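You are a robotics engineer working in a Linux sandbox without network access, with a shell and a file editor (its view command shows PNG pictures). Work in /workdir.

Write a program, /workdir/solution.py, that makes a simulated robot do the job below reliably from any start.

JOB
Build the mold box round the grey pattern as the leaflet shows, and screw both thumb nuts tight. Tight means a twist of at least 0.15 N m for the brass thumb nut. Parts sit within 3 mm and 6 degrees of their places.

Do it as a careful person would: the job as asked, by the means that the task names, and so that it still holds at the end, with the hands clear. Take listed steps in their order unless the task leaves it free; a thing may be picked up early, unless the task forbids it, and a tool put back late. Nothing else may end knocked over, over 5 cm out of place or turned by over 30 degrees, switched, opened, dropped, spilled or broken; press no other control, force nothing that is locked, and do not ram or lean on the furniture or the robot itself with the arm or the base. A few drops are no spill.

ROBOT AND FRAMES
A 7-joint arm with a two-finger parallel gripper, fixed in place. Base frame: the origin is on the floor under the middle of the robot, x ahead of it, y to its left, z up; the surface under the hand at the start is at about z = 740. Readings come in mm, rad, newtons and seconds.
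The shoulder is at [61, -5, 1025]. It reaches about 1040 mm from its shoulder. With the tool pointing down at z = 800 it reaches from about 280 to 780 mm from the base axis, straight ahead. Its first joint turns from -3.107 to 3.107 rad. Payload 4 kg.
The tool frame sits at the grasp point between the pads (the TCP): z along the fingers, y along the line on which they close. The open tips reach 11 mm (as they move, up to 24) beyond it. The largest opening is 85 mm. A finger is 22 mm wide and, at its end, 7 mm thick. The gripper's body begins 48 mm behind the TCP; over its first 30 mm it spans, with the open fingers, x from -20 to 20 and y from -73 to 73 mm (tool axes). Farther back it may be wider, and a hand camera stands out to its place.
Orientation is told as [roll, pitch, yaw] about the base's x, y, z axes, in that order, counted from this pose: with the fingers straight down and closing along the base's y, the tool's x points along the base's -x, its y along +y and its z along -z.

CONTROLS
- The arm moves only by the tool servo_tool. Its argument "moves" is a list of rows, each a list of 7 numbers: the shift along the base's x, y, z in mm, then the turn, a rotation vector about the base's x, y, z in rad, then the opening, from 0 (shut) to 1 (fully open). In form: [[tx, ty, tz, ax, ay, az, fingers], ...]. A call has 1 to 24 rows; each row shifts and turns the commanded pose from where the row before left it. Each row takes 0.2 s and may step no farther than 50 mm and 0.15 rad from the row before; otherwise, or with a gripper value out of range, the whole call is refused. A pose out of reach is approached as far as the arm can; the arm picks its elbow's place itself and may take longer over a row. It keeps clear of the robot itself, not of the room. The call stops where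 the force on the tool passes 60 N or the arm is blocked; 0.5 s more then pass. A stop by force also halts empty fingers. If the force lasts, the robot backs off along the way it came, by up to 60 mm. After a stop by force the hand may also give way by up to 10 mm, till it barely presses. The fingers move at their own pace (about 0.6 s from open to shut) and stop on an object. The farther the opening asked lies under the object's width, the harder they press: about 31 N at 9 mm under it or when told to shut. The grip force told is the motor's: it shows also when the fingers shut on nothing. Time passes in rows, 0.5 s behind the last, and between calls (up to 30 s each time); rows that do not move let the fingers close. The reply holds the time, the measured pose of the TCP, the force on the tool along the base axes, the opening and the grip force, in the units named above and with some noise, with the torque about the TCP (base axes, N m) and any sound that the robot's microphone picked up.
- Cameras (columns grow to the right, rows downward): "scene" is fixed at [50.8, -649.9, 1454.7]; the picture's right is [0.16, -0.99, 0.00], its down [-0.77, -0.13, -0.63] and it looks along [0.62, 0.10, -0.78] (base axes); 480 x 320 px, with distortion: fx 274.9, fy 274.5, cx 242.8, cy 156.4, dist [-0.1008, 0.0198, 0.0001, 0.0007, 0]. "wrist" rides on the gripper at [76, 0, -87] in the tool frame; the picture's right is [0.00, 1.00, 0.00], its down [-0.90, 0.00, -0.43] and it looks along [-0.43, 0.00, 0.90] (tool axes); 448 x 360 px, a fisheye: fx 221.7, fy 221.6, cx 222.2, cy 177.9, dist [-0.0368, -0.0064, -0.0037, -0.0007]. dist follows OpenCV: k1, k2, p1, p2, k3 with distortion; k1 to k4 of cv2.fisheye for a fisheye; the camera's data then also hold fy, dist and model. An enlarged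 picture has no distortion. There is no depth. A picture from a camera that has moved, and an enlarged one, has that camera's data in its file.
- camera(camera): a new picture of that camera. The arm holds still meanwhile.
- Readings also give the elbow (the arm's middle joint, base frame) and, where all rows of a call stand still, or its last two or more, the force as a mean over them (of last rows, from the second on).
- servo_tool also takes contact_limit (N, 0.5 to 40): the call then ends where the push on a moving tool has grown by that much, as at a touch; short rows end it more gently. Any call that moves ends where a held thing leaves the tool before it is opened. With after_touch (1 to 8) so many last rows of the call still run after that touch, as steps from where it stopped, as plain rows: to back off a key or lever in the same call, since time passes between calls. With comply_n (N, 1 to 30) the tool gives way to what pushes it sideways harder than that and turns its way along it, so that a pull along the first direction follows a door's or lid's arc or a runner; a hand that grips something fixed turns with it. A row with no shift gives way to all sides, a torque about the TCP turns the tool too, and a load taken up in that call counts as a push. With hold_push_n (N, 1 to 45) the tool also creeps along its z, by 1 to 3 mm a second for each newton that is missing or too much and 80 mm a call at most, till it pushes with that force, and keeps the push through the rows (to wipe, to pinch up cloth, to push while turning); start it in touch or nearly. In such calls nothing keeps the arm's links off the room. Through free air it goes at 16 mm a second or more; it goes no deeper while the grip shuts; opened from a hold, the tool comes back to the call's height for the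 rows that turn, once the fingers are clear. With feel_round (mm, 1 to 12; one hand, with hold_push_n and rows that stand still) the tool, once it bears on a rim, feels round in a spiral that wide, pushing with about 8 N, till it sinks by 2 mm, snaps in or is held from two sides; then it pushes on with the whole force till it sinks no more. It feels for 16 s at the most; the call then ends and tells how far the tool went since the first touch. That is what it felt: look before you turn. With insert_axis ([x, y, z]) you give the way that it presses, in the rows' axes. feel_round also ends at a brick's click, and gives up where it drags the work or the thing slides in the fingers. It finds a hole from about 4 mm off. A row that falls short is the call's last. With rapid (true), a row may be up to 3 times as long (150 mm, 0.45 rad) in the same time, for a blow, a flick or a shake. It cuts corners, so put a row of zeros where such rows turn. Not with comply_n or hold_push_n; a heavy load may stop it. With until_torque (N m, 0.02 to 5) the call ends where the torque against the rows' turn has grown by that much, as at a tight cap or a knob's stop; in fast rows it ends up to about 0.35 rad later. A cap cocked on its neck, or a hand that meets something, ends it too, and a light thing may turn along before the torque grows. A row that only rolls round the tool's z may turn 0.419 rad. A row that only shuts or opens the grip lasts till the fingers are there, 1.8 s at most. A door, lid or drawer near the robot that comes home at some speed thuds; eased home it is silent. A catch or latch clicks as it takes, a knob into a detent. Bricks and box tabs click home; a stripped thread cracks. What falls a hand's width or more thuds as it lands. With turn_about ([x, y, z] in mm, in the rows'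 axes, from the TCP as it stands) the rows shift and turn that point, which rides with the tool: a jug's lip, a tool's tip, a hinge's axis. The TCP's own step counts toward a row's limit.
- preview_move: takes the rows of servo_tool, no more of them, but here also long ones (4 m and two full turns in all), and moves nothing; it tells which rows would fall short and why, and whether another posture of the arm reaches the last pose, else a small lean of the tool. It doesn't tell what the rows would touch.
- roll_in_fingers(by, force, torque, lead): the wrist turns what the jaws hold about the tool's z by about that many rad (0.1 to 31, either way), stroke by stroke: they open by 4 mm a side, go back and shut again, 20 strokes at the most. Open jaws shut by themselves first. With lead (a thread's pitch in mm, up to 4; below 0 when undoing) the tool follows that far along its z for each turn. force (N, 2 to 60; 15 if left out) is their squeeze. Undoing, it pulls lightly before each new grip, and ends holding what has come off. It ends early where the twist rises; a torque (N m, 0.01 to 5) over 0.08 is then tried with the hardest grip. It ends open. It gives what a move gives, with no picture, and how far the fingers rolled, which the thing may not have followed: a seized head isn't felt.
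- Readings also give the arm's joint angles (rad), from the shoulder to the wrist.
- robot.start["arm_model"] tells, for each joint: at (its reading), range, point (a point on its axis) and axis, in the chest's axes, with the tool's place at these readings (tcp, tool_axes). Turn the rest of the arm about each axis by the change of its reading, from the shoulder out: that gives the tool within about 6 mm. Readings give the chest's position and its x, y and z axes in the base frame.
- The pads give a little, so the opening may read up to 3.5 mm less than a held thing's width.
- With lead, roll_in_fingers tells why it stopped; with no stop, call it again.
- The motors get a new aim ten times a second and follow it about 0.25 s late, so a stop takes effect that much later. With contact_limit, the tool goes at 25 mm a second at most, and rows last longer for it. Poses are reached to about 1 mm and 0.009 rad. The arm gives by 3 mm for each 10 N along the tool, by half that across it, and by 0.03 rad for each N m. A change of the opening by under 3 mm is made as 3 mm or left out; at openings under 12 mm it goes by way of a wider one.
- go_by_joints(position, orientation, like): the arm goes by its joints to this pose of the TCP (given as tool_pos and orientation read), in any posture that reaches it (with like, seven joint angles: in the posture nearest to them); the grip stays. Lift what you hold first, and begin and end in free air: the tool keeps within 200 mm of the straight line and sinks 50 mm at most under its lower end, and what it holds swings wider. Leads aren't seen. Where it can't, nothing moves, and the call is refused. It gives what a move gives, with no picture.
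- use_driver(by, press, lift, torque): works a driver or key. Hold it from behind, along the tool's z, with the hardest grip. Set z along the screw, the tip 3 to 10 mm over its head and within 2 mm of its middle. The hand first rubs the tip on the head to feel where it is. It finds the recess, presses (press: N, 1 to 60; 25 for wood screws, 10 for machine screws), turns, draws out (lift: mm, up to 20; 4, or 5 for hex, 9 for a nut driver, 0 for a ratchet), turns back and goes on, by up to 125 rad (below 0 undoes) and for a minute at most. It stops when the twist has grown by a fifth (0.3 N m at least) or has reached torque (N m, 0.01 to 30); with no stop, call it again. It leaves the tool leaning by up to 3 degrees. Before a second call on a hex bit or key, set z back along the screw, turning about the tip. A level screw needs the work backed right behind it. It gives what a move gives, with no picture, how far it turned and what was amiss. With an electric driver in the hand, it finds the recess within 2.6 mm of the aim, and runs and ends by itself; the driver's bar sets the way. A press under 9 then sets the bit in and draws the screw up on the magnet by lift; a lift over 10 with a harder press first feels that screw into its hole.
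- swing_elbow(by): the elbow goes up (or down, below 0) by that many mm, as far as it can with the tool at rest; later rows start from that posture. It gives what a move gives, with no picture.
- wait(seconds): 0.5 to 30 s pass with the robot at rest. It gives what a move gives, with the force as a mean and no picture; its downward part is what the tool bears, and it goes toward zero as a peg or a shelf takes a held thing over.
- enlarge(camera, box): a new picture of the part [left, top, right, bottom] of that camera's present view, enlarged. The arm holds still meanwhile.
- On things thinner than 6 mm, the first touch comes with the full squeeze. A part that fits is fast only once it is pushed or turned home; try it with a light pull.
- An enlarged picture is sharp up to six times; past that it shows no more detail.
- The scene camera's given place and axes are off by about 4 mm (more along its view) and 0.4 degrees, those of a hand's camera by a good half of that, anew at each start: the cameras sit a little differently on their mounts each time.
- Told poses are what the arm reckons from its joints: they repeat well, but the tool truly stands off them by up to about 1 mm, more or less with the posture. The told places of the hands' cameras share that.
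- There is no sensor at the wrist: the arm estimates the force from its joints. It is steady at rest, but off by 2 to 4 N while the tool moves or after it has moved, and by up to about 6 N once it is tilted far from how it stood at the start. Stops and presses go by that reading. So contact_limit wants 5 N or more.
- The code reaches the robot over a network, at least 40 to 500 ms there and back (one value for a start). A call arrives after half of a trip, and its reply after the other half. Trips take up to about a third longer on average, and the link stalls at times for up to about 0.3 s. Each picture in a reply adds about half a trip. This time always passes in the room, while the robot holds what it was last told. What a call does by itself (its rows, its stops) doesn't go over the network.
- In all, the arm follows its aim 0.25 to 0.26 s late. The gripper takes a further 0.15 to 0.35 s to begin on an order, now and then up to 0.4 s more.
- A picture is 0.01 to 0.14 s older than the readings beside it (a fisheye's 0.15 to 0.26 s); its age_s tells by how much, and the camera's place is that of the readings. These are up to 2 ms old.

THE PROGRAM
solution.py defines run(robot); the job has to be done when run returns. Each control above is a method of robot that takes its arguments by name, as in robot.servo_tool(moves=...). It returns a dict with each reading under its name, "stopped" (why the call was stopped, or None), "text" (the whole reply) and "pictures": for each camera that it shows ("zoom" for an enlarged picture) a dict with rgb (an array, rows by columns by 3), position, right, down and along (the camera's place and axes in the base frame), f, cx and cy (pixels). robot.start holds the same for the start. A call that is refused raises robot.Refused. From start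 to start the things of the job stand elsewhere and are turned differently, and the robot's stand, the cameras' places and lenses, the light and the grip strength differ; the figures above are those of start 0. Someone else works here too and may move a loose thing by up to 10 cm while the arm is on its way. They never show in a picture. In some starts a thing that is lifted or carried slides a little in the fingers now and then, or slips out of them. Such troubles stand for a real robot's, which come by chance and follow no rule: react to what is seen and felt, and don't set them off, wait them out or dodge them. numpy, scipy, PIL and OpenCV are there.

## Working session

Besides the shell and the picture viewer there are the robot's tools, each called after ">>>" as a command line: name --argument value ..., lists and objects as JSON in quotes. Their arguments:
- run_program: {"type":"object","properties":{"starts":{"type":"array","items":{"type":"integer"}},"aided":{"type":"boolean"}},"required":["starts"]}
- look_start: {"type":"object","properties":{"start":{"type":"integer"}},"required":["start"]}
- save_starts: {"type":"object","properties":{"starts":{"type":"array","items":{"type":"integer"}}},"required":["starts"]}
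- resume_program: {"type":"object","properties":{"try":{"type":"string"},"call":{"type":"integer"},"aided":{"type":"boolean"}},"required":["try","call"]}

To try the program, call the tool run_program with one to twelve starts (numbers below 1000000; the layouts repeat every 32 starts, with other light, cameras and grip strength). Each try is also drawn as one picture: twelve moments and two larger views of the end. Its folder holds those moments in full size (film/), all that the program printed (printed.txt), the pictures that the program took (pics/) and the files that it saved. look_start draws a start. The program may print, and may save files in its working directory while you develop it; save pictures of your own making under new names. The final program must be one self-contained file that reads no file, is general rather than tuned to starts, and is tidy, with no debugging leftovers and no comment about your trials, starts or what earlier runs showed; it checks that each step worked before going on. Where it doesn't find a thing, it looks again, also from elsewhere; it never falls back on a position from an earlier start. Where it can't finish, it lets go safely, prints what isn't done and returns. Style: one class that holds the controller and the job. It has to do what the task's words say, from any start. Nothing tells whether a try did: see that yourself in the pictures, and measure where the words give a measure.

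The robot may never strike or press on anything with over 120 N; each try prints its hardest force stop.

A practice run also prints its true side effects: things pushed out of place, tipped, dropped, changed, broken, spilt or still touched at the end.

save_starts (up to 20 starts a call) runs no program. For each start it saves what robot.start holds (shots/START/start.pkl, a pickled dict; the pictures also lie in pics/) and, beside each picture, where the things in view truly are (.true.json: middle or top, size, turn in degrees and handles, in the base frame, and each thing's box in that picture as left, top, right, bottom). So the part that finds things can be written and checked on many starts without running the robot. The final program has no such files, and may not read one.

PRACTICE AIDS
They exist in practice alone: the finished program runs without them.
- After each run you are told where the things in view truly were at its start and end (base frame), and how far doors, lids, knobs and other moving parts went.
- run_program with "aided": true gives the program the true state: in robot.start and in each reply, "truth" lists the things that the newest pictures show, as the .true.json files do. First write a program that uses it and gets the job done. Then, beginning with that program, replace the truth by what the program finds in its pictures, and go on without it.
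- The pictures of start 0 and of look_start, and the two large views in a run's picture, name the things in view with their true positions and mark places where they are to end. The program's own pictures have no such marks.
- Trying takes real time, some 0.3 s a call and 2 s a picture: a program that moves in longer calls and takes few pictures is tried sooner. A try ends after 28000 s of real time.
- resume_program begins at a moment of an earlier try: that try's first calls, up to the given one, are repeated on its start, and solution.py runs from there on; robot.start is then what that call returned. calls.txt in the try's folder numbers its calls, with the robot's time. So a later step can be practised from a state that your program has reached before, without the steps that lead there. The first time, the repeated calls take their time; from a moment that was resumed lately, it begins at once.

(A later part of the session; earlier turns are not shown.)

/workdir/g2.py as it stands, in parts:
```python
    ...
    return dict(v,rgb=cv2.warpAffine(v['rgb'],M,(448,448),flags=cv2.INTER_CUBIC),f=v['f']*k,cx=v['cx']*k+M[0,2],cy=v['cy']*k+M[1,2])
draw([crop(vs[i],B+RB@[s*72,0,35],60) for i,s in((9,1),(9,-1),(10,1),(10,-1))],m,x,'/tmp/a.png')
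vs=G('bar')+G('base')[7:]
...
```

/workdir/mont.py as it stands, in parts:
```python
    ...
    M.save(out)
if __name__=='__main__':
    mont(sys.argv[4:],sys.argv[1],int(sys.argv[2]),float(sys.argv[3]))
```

```bash
cd /workdir && cat > vm.py <<'E'
import sys,pickle,cv2,numpy as np
def sheet(ims,out,cols,sc=1.0,labels=None):
    T=[]
    for k,i in enumerate(ims):
        i=cv2.resize(np.ascontiguousarray(i),None,fx=sc,fy=sc,interpolation=cv2.INTER_AREA if sc<1 else cv2.INTER_CUBIC)
        if labels: cv2.putText(i,str(labels[k]),(2,12),0,.42,(255,0,255),1,cv2.LINE_AA)
        T.append(i)
    h=max(t.shape[0] for t in T); w=max(t.shape[1] for t in T)
    M=np.zeros((h*-(-len(T)//cols),w*cols,3),np.uint8)
    for k,t in enumerate(T): M[k//cols*h:k//cols*h+t.shape[0],k%cols*w:k%cols*w+t.shape[1]]=t
    cv2.imwrite(out,M[...,::-1])
if __name__=='__main__':
    D=pickle.load(open(sys.argv[1],'rb')); V=D['views'] if isinstance(D,dict) else D
    sheet([v['rgb'] for v in V],'/tmp/a.png',int(sys.argv[2]),float(sys.argv[3]),[f"{k} {v['name']}" for k,v in enumerate(V)])
E
python vm.py runs/010_start2/views.pkl 6 .7; cp /tmp/a.png /tmp/b.png; python vm.py runs/010_start8/views.pkl 6 .7; tail -n 8 runs/010_start2/printed.txt
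```

```text
begin 21:23:54
every row is in reach ['stopped', 'text', 'every row is in reach', 'truth', 'pictures']
would fall short: row 2 (row 2: joint 6 at its end (1 is at the shoulder); short by 394.0 mm and 0.332 rad; no clear posture reaches the last pose from here)
end 21:24:34 74.6 735.2582946395042 309.50042003202515
```

View /tmp/b.png

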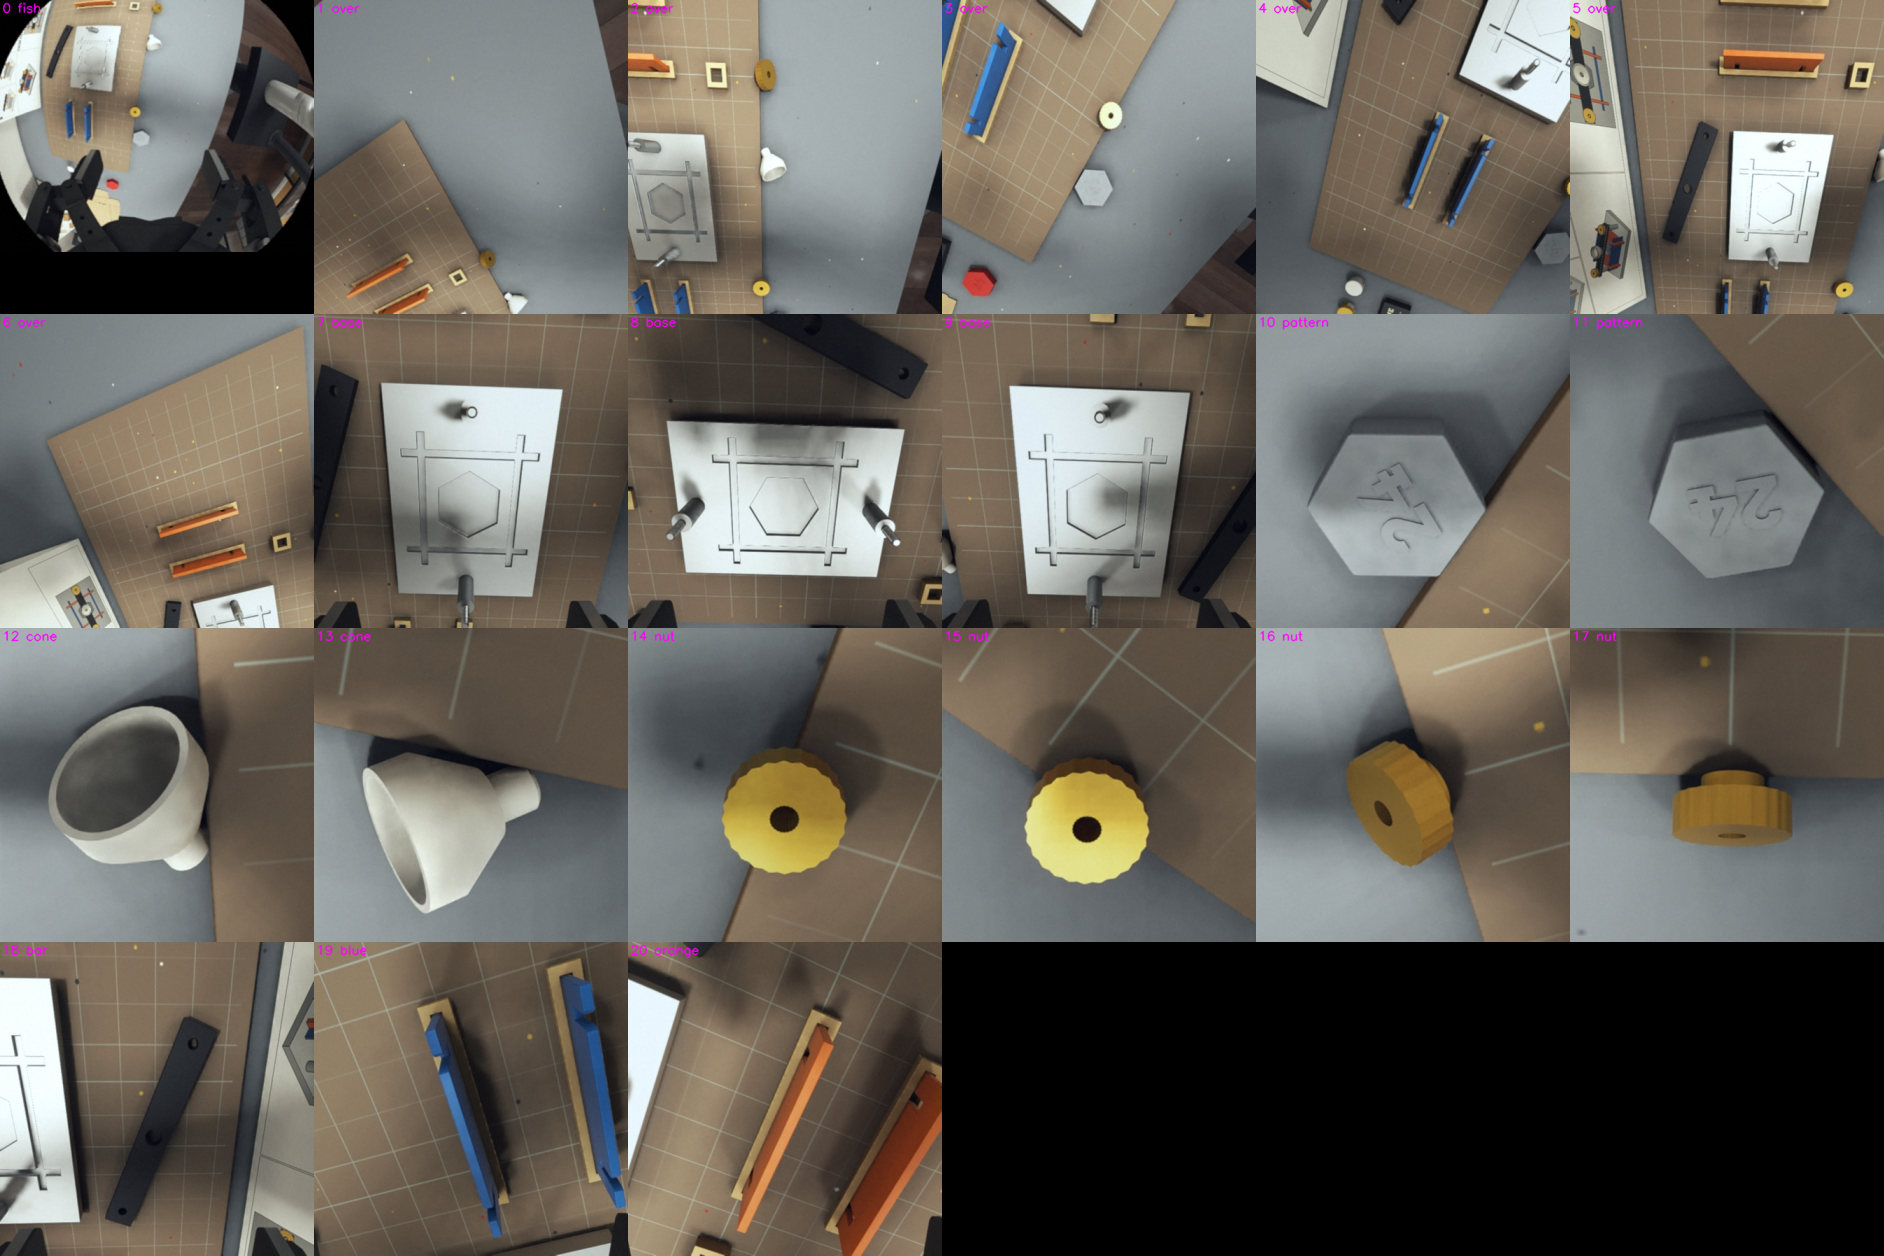

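View /tmp/a.png

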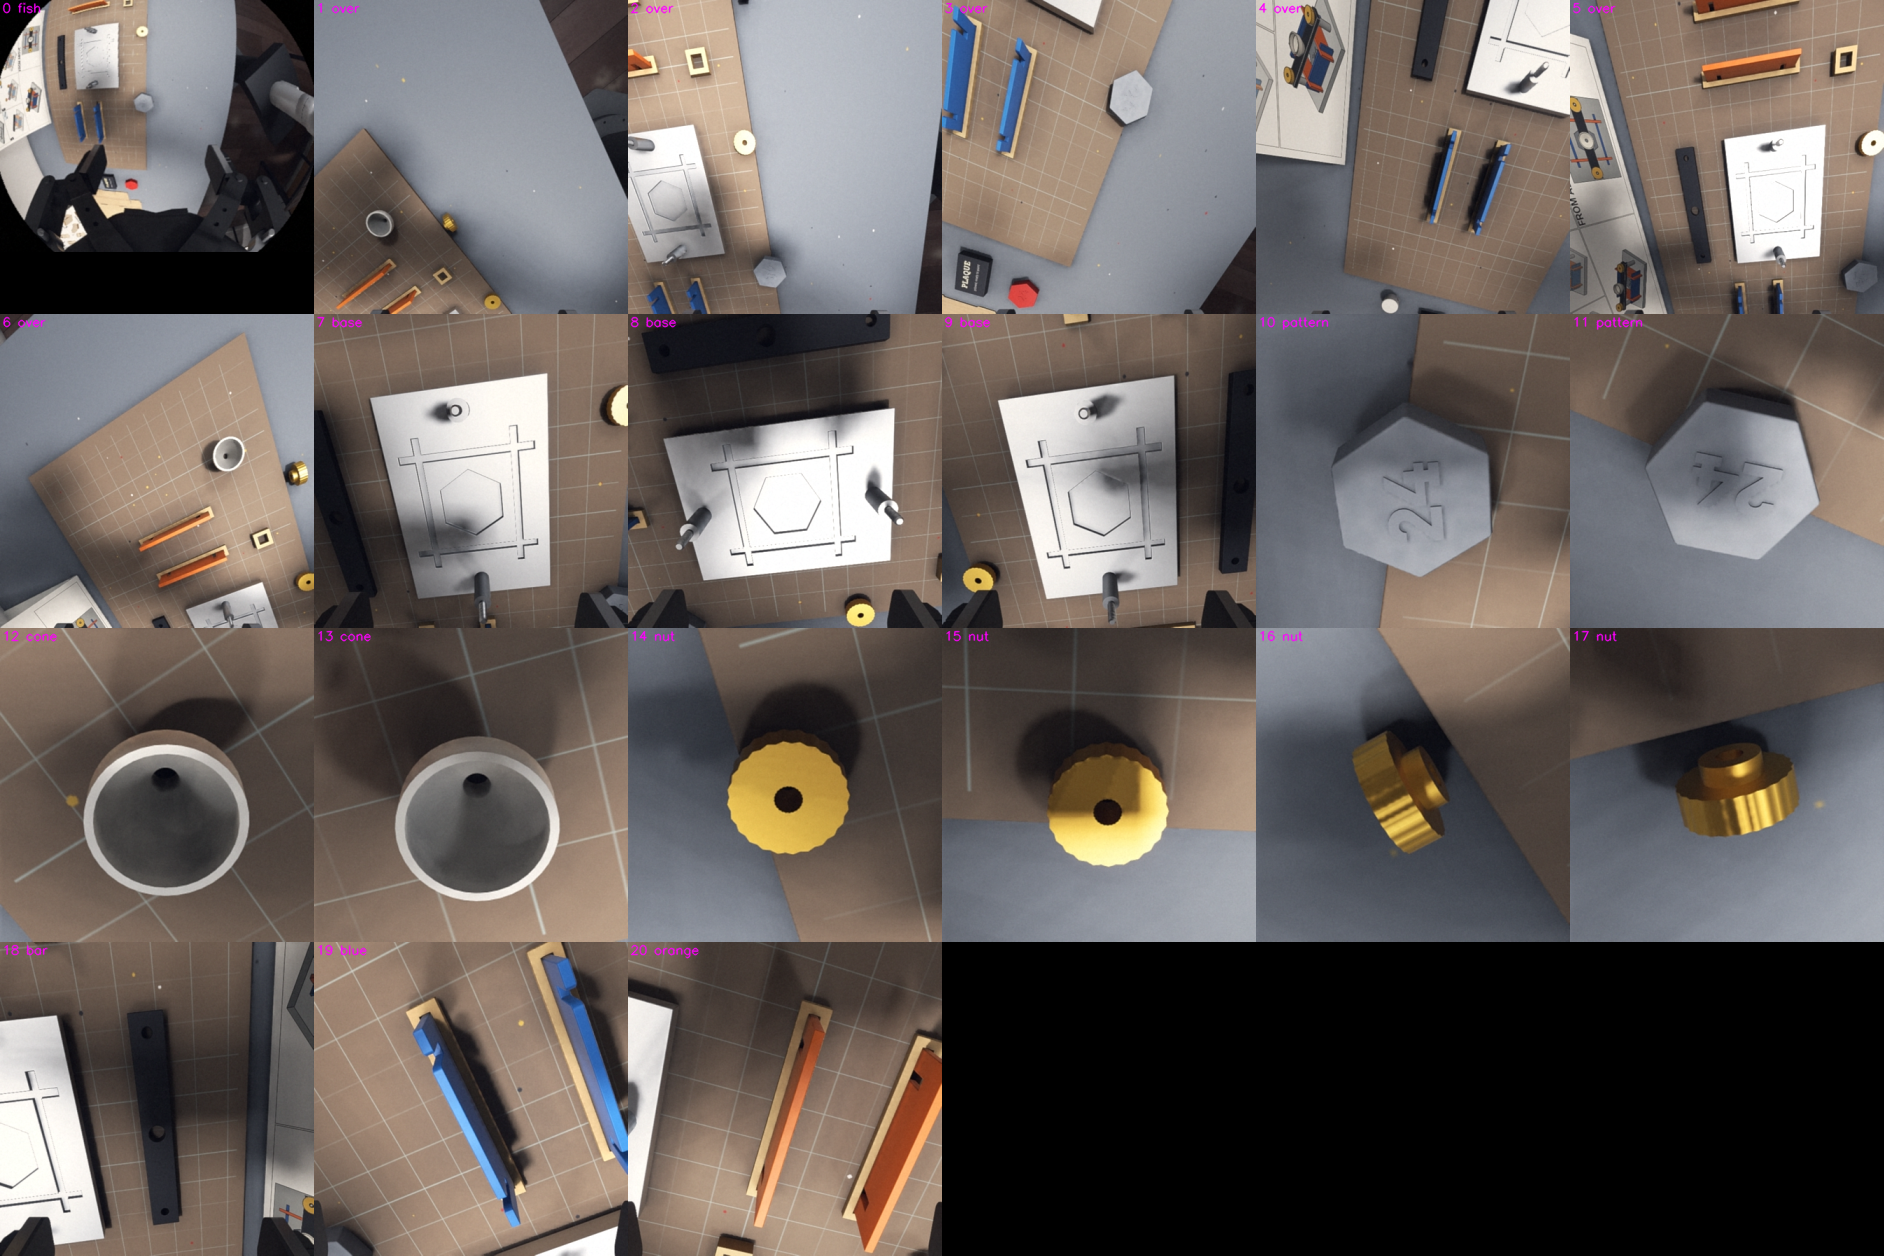

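>>> run_program --starts '[0,1,3,7,11,36,37,38]' --aided true

```text
start 0: the program ran to its end; ended at 76 s after 44 calls; force stops 0; side effects: none; picture: runs/011_start0/film.png
truly, at the start (base frame, mm): grooved mold base middle [465.0, -508.0, 789.0], turned -135.0 degrees; grey hexagon pattern middle [397.0, -379.0, 757.0], turned 124.0 degrees; blue mold wall middle [600.0, -373.0, 771.0], turned -135.0 degrees; orange mold wall middle [373.0, -635.0, 771.0], turned -45.0 degrees; blue mold wall middle [646.0, -419.0, 771.0], turned -135.0 degrees; orange mold wall middle [330.0, -679.0, 771.0], turned -45.0 degrees; black clamp bar middle [518.0, -605.0, 754.0], turned -135.0 degrees; white pouring cone middle [468.0, -354.0, 767.0], turned -112.0 degrees; brass thumb nut middle [403.0, -260.0, 747.0], turned -98.0 degrees; brass thumb nut middle [309.0, -441.0, 747.0], turned 58.0 degrees; small red hexagon middle [738.0, -129.0, 748.0], turned -135.0 degrees; black packet middle [797.0, -197.0, 749.0], turned -132.0 degrees
truly, at the end (base frame, mm): grooved mold base middle [465.0, -508.0, 789.0], turned -135.0 degrees; grey hexagon pattern middle [397.0, -379.0, 757.0], turned 124.0 degrees; blue mold wall middle [600.0, -373.0, 771.0], turned -135.0 degrees; orange mold wall middle [373.0, -635.0, 771.0], turned -45.0 degrees; blue mold wall middle [646.0, -419.0, 771.0], turned -135.0 degrees; orange mold wall middle [330.0, -679.0, 771.0], turned -45.0 degrees; black clamp bar middle [518.0, -605.0, 754.0], turned -135.0 degrees; white pouring cone middle [468.0, -354.0, 767.0], turned -112.0 degrees; brass thumb nut middle [403.0, -260.0, 747.0], turned -98.0 degrees; brass thumb nut middle [309.0, -441.0, 747.0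], turned 58.0 degrees; brown project board middle [486.0, -529.0, 750.0], turned -135.0 degrees; leaflet middle [679.0, -721.0, 873.0], turned -135.0 degrees
truly, parts that move: brown kit box inner wall turns from 90 (shut) to 0 (open) degrees: -0 at the start, -0 to -0 on the way, -0 at the end
begin 21:27:06
every row is in reach ['stopped', 'text', 'every row is in reach', 'truth', 'pictures']
would fall short: row 2 (row 2: joint 4 at its end (1 is at the shoulder); short by 519.0 mm and 0.436 rad; no clear posture reaches the last pose from here)
end 21:28:12 74.2 735.1453354770101 309.50003231017604

start 1: the program ran to its end; ended at 88 s after 44 calls; force stops 0; side effects: none; picture: runs/011_start1/film.png
truly, at the start (base frame, mm): grooved mold base middle [438.0, -452.0, 789.0], turned 66.0 degrees; grey hexagon pattern middle [571.0, -269.0, 757.0], turned 55.0 degrees; blue mold wall middle [600.0, -303.0, 771.0], turned -135.0 degrees; orange mold wall middle [373.0, -564.0, 771.0], turned -45.0 degrees; blue mold wall middle [646.0, -349.0, 771.0], turned -135.0 degrees; orange mold wall middle [330.0, -608.0, 771.0], turned -45.0 degrees; black clamp bar middle [340.0, -682.0, 754.0], turned 146.0 degrees; white pouring cone middle [256.0, -400.0, 758.0], turned -121.0 degrees; brass thumb nut middle [310.0, -252.0, 747.0], turned 103.0 degrees; brass thumb nut middle [625.0, -231.0, 756.0], turned 35.0 degrees; small red hexagon middle [738.0, -59.0, 748.0], turned -135.0 degrees; black packet middle [797.0, -127.0, 749.0], turned -132.0 degrees; brown project board middle [486.0, -458.0, 750.0], turned -135.0 degrees; white tub middle [830.0, -214.0, 751.0], turned -135.0 degrees; gold tub middle [873.0, -171.0,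 751.0], turned -135.0 degrees
truly, at the end (base frame, mm): grooved mold base middle [438.0, -452.0, 789.0], turned 66.0 degrees; grey hexagon pattern middle [571.0, -269.0, 757.0], turned 55.0 degrees; blue mold wall middle [600.0, -303.0, 771.0], turned -135.0 degrees; orange mold wall middle [373.0, -564.0, 771.0], turned -45.0 degrees; blue mold wall middle [646.0, -349.0, 771.0], turned -135.0 degrees; orange mold wall middle [330.0, -608.0, 771.0], turned -45.0 degrees; black clamp bar middle [340.0, -682.0, 754.0], turned 146.0 degrees; white pouring cone middle [256.0, -400.0, 758.0], turned -121.0 degrees; brass thumb nut middle [310.0, -252.0, 747.0], turned 103.0 degrees; brass thumb nut middle [625.0, -231.0, 756.0], turned 35.0 degrees; brown project board middle [486.0, -458.0, 750.0], turned -135.0 degrees; leaflet middle [680.0, -660.0, 873.0], turned -135.0 degrees
truly, parts that move: brown kit box inner wall turns from 90 (shut) to 0 (open) degrees: -0 at the start, -0 to -0 on the way, -0 at the end
begin 21:27:33
every row is in reach ['stopped', 'text', 'every row is in reach', 'truth', 'pictures']
would fall short: row 2 (row 2: joint 4, 6 at its end (1 is at the shoulder); short by 431.0 mm and 0.367 rad; no clear posture reaches the last pose from here)
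end 21:28:37 85.6 735.1625658123351 309.5002100160838

start 3: the program ran to its end; ended at 71 s after 44 calls; force stops 0; side effects: none; picture: runs/011_start3/film.png
truly, at the start (base frame, mm): grooved mold base middle [20.0, -638.0, 789.0], turned -180.0 degrees; grey hexagon pattern middle [-79.0, -420.0, 748.0], turned -38.0 degrees; blue mold wall middle [210.0, -638.0, 771.0], turned -180.0 degrees; orange mold wall middle [-135.0, -663.0, 771.0], turned -90.0 degrees; blue mold wall middle [210.0, -703.0, 771.0], turned -180.0 degrees; orange mold wall middle [-197.0, -663.0, 771.0], turned -90.0 degrees; black clamp bar middle [61.0, -796.0, 754.0], turned -175.0 degrees; white pouring cone middle [-16.0, -529.0, 767.0], turned 50.0 degrees; brass thumb nut middle [265.0, -552.0, 756.0], turned 74.0 degrees; brass thumb nut middle [177.0, -504.0, 756.0], turned 6.0 degrees; brown project board middle [20.0, -668.0, 750.0], turned -180.0 degrees
truly, at the end (base frame, mm): grooved mold base middle [20.0, -638.0, 789.0], turned -180.0 degrees; grey hexagon pattern middle [-79.0, -420.0, 748.0], turned -38.0 degrees; blue mold wall middle [210.0, -638.0, 771.0], turned -180.0 degrees; orange mold wall middle [-135.0, -663.0, 771.0], turned -90.0 degrees; blue mold wall middle [210.0, -703.0, 771.0], turned -180.0 degrees; orange mold wall middle [-197.0, -663.0, 771.0], turned -90.0 degrees; black clamp bar middle [61.0, -796.0, 754.0], turned -175.0 degrees; white pouring cone middle [-16.0, -529.0, 767.0], turned 50.0 degrees; brass thumb nut middle [265.0, -552.0, 756.0], turned 74.0 degrees; brass thumb nut middle [177.0, -504.0, 756.0], turned 6.0 degrees; brown project board middle [20.0, -668.0, 750.0], turned -180.0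 degrees; leaflet middle [-3.0, -944.0, 873.0], turned -179.0 degrees
truly, parts that move: brown kit box inner wall turns from 90 (shut) to 0 (open) degrees: -0 at the start, -0 to -0 on the way, -0 at the end; brown kit box wall top turns from 90 (shut) to 0 (open) degrees: -0 at the start, -0 to -0 on the way, -0 at the end; brown kit box left front ear turns from 90 (shut) to 0 (open) degrees: -0 at the start, -0 to -0 on the way, -0 at the end
begin 21:27:06
every row is in reach ['stopped', 'text', 'every row is in reach', 'truth', 'pictures']
would fall short: row 2 (row 2: joint 4 at its end (1 is at the shoulder); short by 524.0 mm and 0.436 rad; no clear posture reaches the last pose from here)
end 21:28:09 69.7 735.1147348080199 309.5005492725336

start 7: the program ran to its end; ended at 70 s after 45 calls; force stops 0; side effects: none; picture: runs/011_start7/film.png
truly, at the start (base frame, mm): grooved mold base middle [395.0, -508.0, 789.0], turned -135.0 degrees; grey hexagon pattern middle [236.0, -375.0, 748.0], turned 71.0 degrees; blue mold wall middle [529.0, -373.0, 771.0], turned -135.0 degrees; orange mold wall middle [303.0, -635.0, 771.0], turned -45.0 degrees; blue mold wall middle [575.0, -419.0, 771.0], turned -135.0 degrees; orange mold wall middle [259.0, -679.0, 771.0], turned -45.0 degrees; black clamp bar middle [479.0, -578.0, 754.0], turned 32.0 degrees; white pouring cone middle [360.0, -312.0, 752.0], turned -56.0 degrees; brass thumb nut middle [448.0, -390.0, 756.0], turned 34.0 degrees; brass thumb nut middle [135.0, -561.0, 749.0], turned 55.0 degrees; small red hexagon middle [667.0, -129.0, 748.0], turned -135.0 degrees; black packet middle [726.0, -197.0, 749.0], turned -132.0 degrees
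truly, at the end (base frame, mm): grooved mold base middle [395.0, -508.0, 789.0], turned -135.0 degrees; grey hexagon pattern middle [236.0, -375.0, 748.0], turned 71.0 degrees; blue mold wall middle [529.0, -373.0, 771.0], turned -135.0 degrees; orange mold wall middle [303.0, -635.0, 771.0], turned -45.0 degrees; blue mold wall middle [575.0, -419.0, 771.0], turned -135.0 degrees; orange mold wall middle [259.0, -679.0, 771.0], turned -45.0 degrees; black clamp bar middle [479.0, -578.0, 754.0], turned 32.0 degrees; white pouring cone middle [360.0, -312.0, 752.0], turned -56.0 degrees; brass thumb nut middle [448.0, -390.0, 756.0], turned 34.0 degrees; brass thumb nut middle [135.0, -561.0, 749.0], turned 55.0 degrees; brown project board middle [416.0, -529.0, 750.0], turned -135.0 degrees; leaflet middle [586.0, -756.0, 873.0], turned -135.0 degrees
truly, parts that move: brown kit box inner wall turns from 90 (shut) to 0 (open) degrees: -0 at the start, -0 to -0 on the way, -0 at the end; brown kit box left front ear turns from 90 (shut) to 0 (open) degrees: -0 at the start, -0 to -0 on the way, -0 at the end
begin 21:27:06
every row is in reach ['stopped', 'text', 'every row is in reach', 'truth', 'pictures']
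would fall short: row 2 (row 2: joint 4 at its end (1 is at the shoulder); short by 513.0 mm and 0.436 rad; no clear posture reaches the last pose from here)
end 21:28:09 69.5 735.2616503535091 309.5

start 11: the program ran to its end; ended at 80 s after 44 calls; force stops 0; side effects: none; picture: runs/011_start11/film.png
truly, at the start (base frame, mm): grooved mold base middle [465.0, -508.0, 789.0], turned -135.0 degrees; grey hexagon pattern middle [319.0, -465.0, 757.0], turned -111.0 degrees; blue mold wall middle [600.0, -373.0, 771.0], turned -135.0 degrees; orange mold wall middle [373.0, -635.0, 771.0], turned -45.0 degrees; blue mold wall middle [646.0, -419.0, 771.0], turned -135.0 degrees; orange mold wall middle [330.0, -679.0, 771.0], turned -45.0 degrees; black clamp bar middle [550.0, -593.0, 754.0], turned -135.0 degrees; white pouring cone middle [217.0, -640.0, 767.0], turned 13.0 degrees; brass thumb nut middle [487.0, -210.0, 747.0], turned -146.0 degrees; brass thumb nut middle [254.0, -518.0, 751.0], turned 158.0 degrees
truly, at the end (base frame, mm): grooved mold base middle [465.0, -508.0, 789.0], turned -135.0 degrees; grey hexagon pattern middle [319.0, -465.0, 757.0], turned -111.0 degrees; blue mold wall middle [600.0, -373.0, 771.0], turned -135.0 degrees; orange mold wall middle [373.0, -635.0, 771.0], turned -45.0 degrees; blue mold wall middle [646.0, -419.0, 771.0], turned -135.0 degrees; orange mold wall middle [330.0, -679.0, 771.0], turned -45.0 degrees; black clamp bar middle [550.0, -593.0, 754.0], turned -135.0 degrees; white pouring cone middle [217.0, -640.0, 767.0], turned 13.0 degrees; brass thumb nut middle [487.0, -210.0, 747.0], turned -146.0 degrees; brass thumb nut middle [254.0, -518.0, 751.0], turned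 158.0 degrees; brown project board middle [486.0, -529.0, 750.0], turned -135.0 degrees; leaflet middle [697.0, -715.0, 873.0], turned -136.0 degrees
truly, parts that move: brown kit box inner wall turns from 90 (shut) to 0 (open) degrees: -0 at the start, -0 to -0 on the way, -0 at the end
begin 21:27:33
every row is in reach ['stopped', 'text', 'every row is in reach', 'truth', 'pictures']
would fall short: row 2 (row 2: joint 4 at its end (1 is at the shoulder); short by 513.0 mm and 0.436 rad; no clear posture reaches the last pose from here)
end 21:28:31 78.2 735.1206376568257 309.50027463638867

start 36: the program ran to its end; ended at 67 s after 45 calls; force stops 0; side effects: none; picture: runs/011_start36/film.png
truly, at the start (base frame, mm): grooved mold base middle [70.0, -638.0, 789.0], turned -180.0 degrees; grey hexagon pattern middle [277.0, -513.0, 757.0], turned 103.0 degrees; blue mold wall middle [260.0, -638.0, 771.0], turned -180.0 degrees; orange mold wall middle [-85.0, -663.0, 771.0], turned -90.0 degrees; blue mold wall middle [260.0, -703.0, 771.0], turned -180.0 degrees; orange mold wall middle [-147.0, -663.0, 771.0], turned -90.0 degrees; black clamp bar middle [99.0, -776.0, 754.0], turned -160.0 degrees; white pouring cone middle [-22.0, -427.0, 758.0], turned -120.0 degrees; brass thumb nut middle [89.0, -431.0, 747.0], turned 41.0 degrees; brass thumb nut middle [-142.0, -548.0, 756.0], turned -122.0 degrees; brown project board middle [70.0, -668.0, 750.0], turned -180.0 degrees
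truly, at the end (base frame, mm): grooved mold base middle [70.0, -638.0, 789.0], turned -180.0 degrees; grey hexagon pattern middle [277.0, -513.0, 757.0], turned 103.0 degrees; blue mold wall middle [260.0, -638.0, 771.0], turned -180.0 degrees; orange mold wall middle [-85.0, -663.0, 771.0], turned -90.0 degrees; blue mold wall middle [260.0, -703.0, 771.0], turned -180.0 degrees; orange mold wall middle [-147.0, -663.0, 771.0], turned -90.0 degrees; black clamp bar middle [99.0, -776.0, 754.0], turned -160.0 degrees; white pouring cone middle [-22.0, -427.0, 758.0], turned -120.0 degrees; brass thumb nut middle [89.0, -431.0, 747.0], turned 41.0 degrees; brass thumb nut middle [-142.0, -548.0, 756.0], turned -122.0 degrees; brown project board middle [70.0, -668.0, 750.0], turned -180.0 degrees; leaflet middle [59.0, -947.0, 873.0], turned -178.0 degrees
truly, parts that move: brown kit box inner wall turns from 90 (shut) to 0 (open) degrees: -0 at the start, -0 to -0 on the way, -0 at the end
begin 21:27:06
every row is in reach ['stopped', 'text', 'every row is in reach', 'truth', 'pictures']
would fall short: row 2 (row 2: joint 4 at its end (1 is at the shoulder); short by 513.0 mm and 0.436 rad; no clear posture reaches the last pose from here)
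end 21:28:03 66.1 735.1638834249455 309.50008077543373

start 37: the program ran to its end; ended at 67 s after 44 calls; force stops 0; side effects: none; picture: runs/011_start37/film.png
truly, at the start (base frame, mm): grooved mold base middle [395.0, -508.0, 789.0], turned -135.0 degrees; grey hexagon pattern middle [170.0, -471.0, 748.0], turned -140.0 degrees; blue mold wall middle [529.0, -373.0, 771.0], turned -135.0 degrees; orange mold wall middle [303.0, -635.0, 771.0], turned -45.0 degrees; blue mold wall middle [575.0, -419.0, 771.0], turned -135.0 degrees; orange mold wall middle [259.0, -679.0, 771.0], turned -45.0 degrees; black clamp bar middle [436.0, -641.0, 754.0], turned 36.0 degrees; white pouring cone middle [281.0, -359.0, 758.0], turned 160.0 degrees; brass thumb nut middle [477.0, -289.0, 756.0], turned 168.0 degrees; brass thumb nut middle [416.0, -221.0, 747.0], turned 25.0 degrees; small red hexagon middle [667.0, -129.0, 748.0], turned -135.0 degrees; black packet middle [726.0, -197.0, 749.0], turned -132.0 degrees
truly, at the end (base frame, mm): grooved mold base middle [395.0, -508.0, 789.0], turned -135.0 degrees; grey hexagon pattern middle [170.0, -471.0, 748.0], turned -140.0 degrees; blue mold wall middle [529.0, -373.0, 771.0], turned -135.0 degrees; orange mold wall middle [303.0, -635.0, 771.0], turned -45.0 degrees; blue mold wall middle [575.0, -419.0, 771.0], turned -135.0 degrees; orange mold wall middle [259.0, -679.0, 771.0], turned -45.0 degrees; black clamp bar middle [436.0, -641.0, 754.0], turned 36.0 degrees; white pouring cone middle [281.0, -359.0, 758.0], turned 160.0 degrees; brass thumb nut middle [477.0, -289.0, 756.0], turned 168.0 degrees; brass thumb nut middle [416.0, -221.0, 747.0], turned 25.0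 degrees; brown project board middle [416.0, -529.0, 750.0], turned -135.0 degrees; leaflet middle [617.0, -718.0, 873.0], turned -135.0 degrees
truly, parts that move: brown kit box inner wall turns from 90 (shut) to 0 (open) degrees: -0 at the start, -0 to -0 on the way, -0 at the end; brown kit box left front ear turns from 90 (shut) to 0 (open) degrees: -0 at the start, -0 to -0 on the way, -0 at the end
begin 21:27:32
every row is in reach ['stopped', 'text', 'every row is in reach', 'truth', 'pictures']
would fall short: row 2 (row 2: joint 4 at its end (1 is at the shoulder); short by 513.0 mm and 0.436 rad; no clear posture reaches the last pose from here)
end 21:28:29 66.8 735.1814975325276 309.50012924068386

start 38: the program ran to its end; ended at 81 s after 44 calls; force stops 0; side effects: none; picture: runs/011_start38/film.png
truly, at the start (base frame, mm): grooved mold base middle [70.0, -638.0, 789.0], turned -180.0 degrees; grey hexagon pattern middle [144.0, -426.0, 748.0], turned -45.0 degrees; blue mold wall middle [260.0, -638.0, 771.0], turned -180.0 degrees; orange mold wall middle [-85.0, -663.0, 771.0], turned -90.0 degrees; blue mold wall middle [260.0, -703.0, 771.0], turned -180.0 degrees; orange mold wall middle [-147.0, -663.0, 771.0], turned -90.0 degrees; black clamp bar middle [25.0, -791.0, 754.0], turned 1.0 degrees; white pouring cone middle [-53.0, -461.0, 758.0], turned 61.0 degrees; brass thumb nut middle [322.0, -571.0, 756.0], turned 90.0 degrees; brass thumb nut middle [-108.0, -544.0, 756.0], turned -167.0 degrees
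truly, at the end (base frame, mm): grooved mold base middle [70.0, -638.0, 789.0], turned -180.0 degrees; grey hexagon pattern middle [144.0, -426.0, 748.0], turned -45.0 degrees; blue mold wall middle [260.0, -638.0, 771.0], turned -180.0 degrees; orange mold wall middle [-85.0, -663.0, 771.0], turned -90.0 degrees; blue mold wall middle [260.0, -703.0, 771.0], turned -180.0 degrees; orange mold wall middle [-147.0, -663.0, 771.0], turned -90.0 degrees; black clamp bar middle [25.0, -791.0, 754.0], turned 1.0 degrees; white pouring cone middle [-53.0, -461.0, 758.0], turned 61.0 degrees; brass thumb nut middle [322.0, -571.0, 756.0], turned 90.0 degrees; brass thumb nut middle [-108.0, -544.0, 756.0], turned -167.0 degrees; brown project board middle [70.0, -668.0, 750.0], turned -180.0 degrees; leaflet middle [70.0, -940.0, 873.0], turned -180.0 degrees
truly, parts that move: brown kit box inner wall turns from 90 (shut) to 0 (open) degrees: -0 at the start, -0 to -0 on the way, -0 at the end
begin 21:27:33
every row is in reach ['stopped', 'text', 'every row is in reach', 'truth', 'pictures']
would fall short: row 2 (row 2: joint 4 at its end (1 is at the shoulder); short by 513.0 mm and 0.436 rad; no clear posture reaches the last pose from here)
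end 21:28:33 79.6 735.2639722364963 309.5002584813137
```

```bash
cd /workdir && cat > t1.py <<'E'
import pickle,numpy as np
from vm import sheet
ims=[]
for s in range(16):
    S=pickle.load(open(f'shots/{s}/start.pkl','rb'))
    ims+= [S['pictures']['scene']['rgb'],S['pictures']['wrist']['rgb'][:320]]
    print(s,S['tool_pos'],S['orientation'],np.round(S['pictures']['scene']['position']))
sheet(ims,'/tmp/a.png',6,.62)
D=pickle.load(open('runs/010_start2/views.pkl','rb'))
for t in D['truth']:
    if 'cone' in t['name'] or 'base' in t['name']: print(t)
print({k:v for k,v in D['views'][1].items() if k!='rgb'})
E
python t1.py
```

```text
0 [482.5, -138.8, 1025.6] [0.0, 0.0, 0.0] [  51. -650. 1455.]
1 [519.2, -161.0, 1012.1] [0.0, 0.0, -0.002] [  50. -499. 1455.]
2 [458.0, 37.4, 1058.9] [0.0, 0.001, 0.0] [ 220.  649. 1455.]
3 [102.3, -477.7, 1013.4] [0.0, -0.002, 0.002] [ 399. -650. 1295.]
4 [159.1, -452.6, 1011.1] [0.0, 0.0, 0.0] [ 400. -649. 1295.]
5 [255.1, -382.6, 1083.7] [0.0, 0.0, 0.002] [  51. -650. 1295.]
6 [307.5, -341.3, 1073.7] [0.0, 0.002, 0.0] [  50. -650. 1454.]
7 [454.2, -174.0, 1083.1] [0.0, 0.0, 0.0] [  51. -500. 1295.]
8 [543.2, -1.4, 1002.9] [0.001, 0.0, 0.0] [  51. -500. 1455.]
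9 [480.4, 31.2, 1017.0] [0.0, 0.0, 0.0] [  51. -650. 1455.]
10 [441.7, -126.8, 1095.5] [0.0, 0.002, 0.0] [ 220. -499. 1295.]
11 [80.7, -464.7, 1005.9] [0.0, 0.0, 0.0] [ 400. -650. 1455.]
12 [424.3, 177.1, 1074.6] [0.0, 0.001, -0.002] [ 221.  500. 1295.]
13 [38.7, -458.0, 993.7] [0.0, 0.0, 0.002] [ 220. -650. 1455.]
14 [244.8, -389.5, 1002.0] [-0.002, 0.0, 0.0] [  51. -650. 1455.]
15 [366.3, -277.9, 1097.6] [0.0, -0.002, 0.002] [ 219.  499. 1455.]
{'name': 'grooved mold base', 'centre': [638.0, 20.0, 789.0], 'size': [176.0, 128.0, 80.0], 'yaw': -90.0, 'tilt': 0, 'foot_top_z': [749.0, 829.0]}
{'name': 'white pouring cone', 'centre': [490.0, -39.0, 752.0], 'size': [36.0, 34.0, 36.0], 'yaw': 44.0, 'tilt': 66, 'foot_top_z': [723.0, 782.0]}
{'position': array([ 452.6, -270. , 1119.3]), 'right': array([-8.800e-01,  4.751e-01, -4.000e-04]), 'down': array([0.4293, 0.7955, 0.4276]), 'along': array([ 0.2034,  0.3761, -0.904 ]), 'f': 339.1, 'cx': 225.8, 'cy': 394.9, 'age_s': 0.166, 'width': 85.1, 'tool': array([[-4.74362427e-01, -8.80328101e-01, -1.65026140e-03,
         4.88700000e+02],
       [-8.80323370e-01,  4.74365290e-01, -2.88728960e-03,
        -2.04100000e+02],
       [ 3.32458889e-03,  8.31419750e-05, -9.99994470e-01,
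         1.03110000e+03],
       [ 0.00000000e+00,  0.00000000e+00,  0.00000000e+00,
         1.00000000e+00]]), 'eye': array([[-8.79949907e-01,  4.29307161e-01,  2.03429406e-01,
         4.52183034e+02],
       [ 4.75066336e-01,  7.95526927e-01,  3.76096910e-01,
        -2.70408061e+02],
       [-3.72473472e-04,  4.27588903e-01, -9.03973225e-01,
         1.11927626e+03],
       [ 0.00000000e+00,  0.00000000e+00,  0.00000000e+00,
         1.00000000e+00]]), 'name': 'over'}
```

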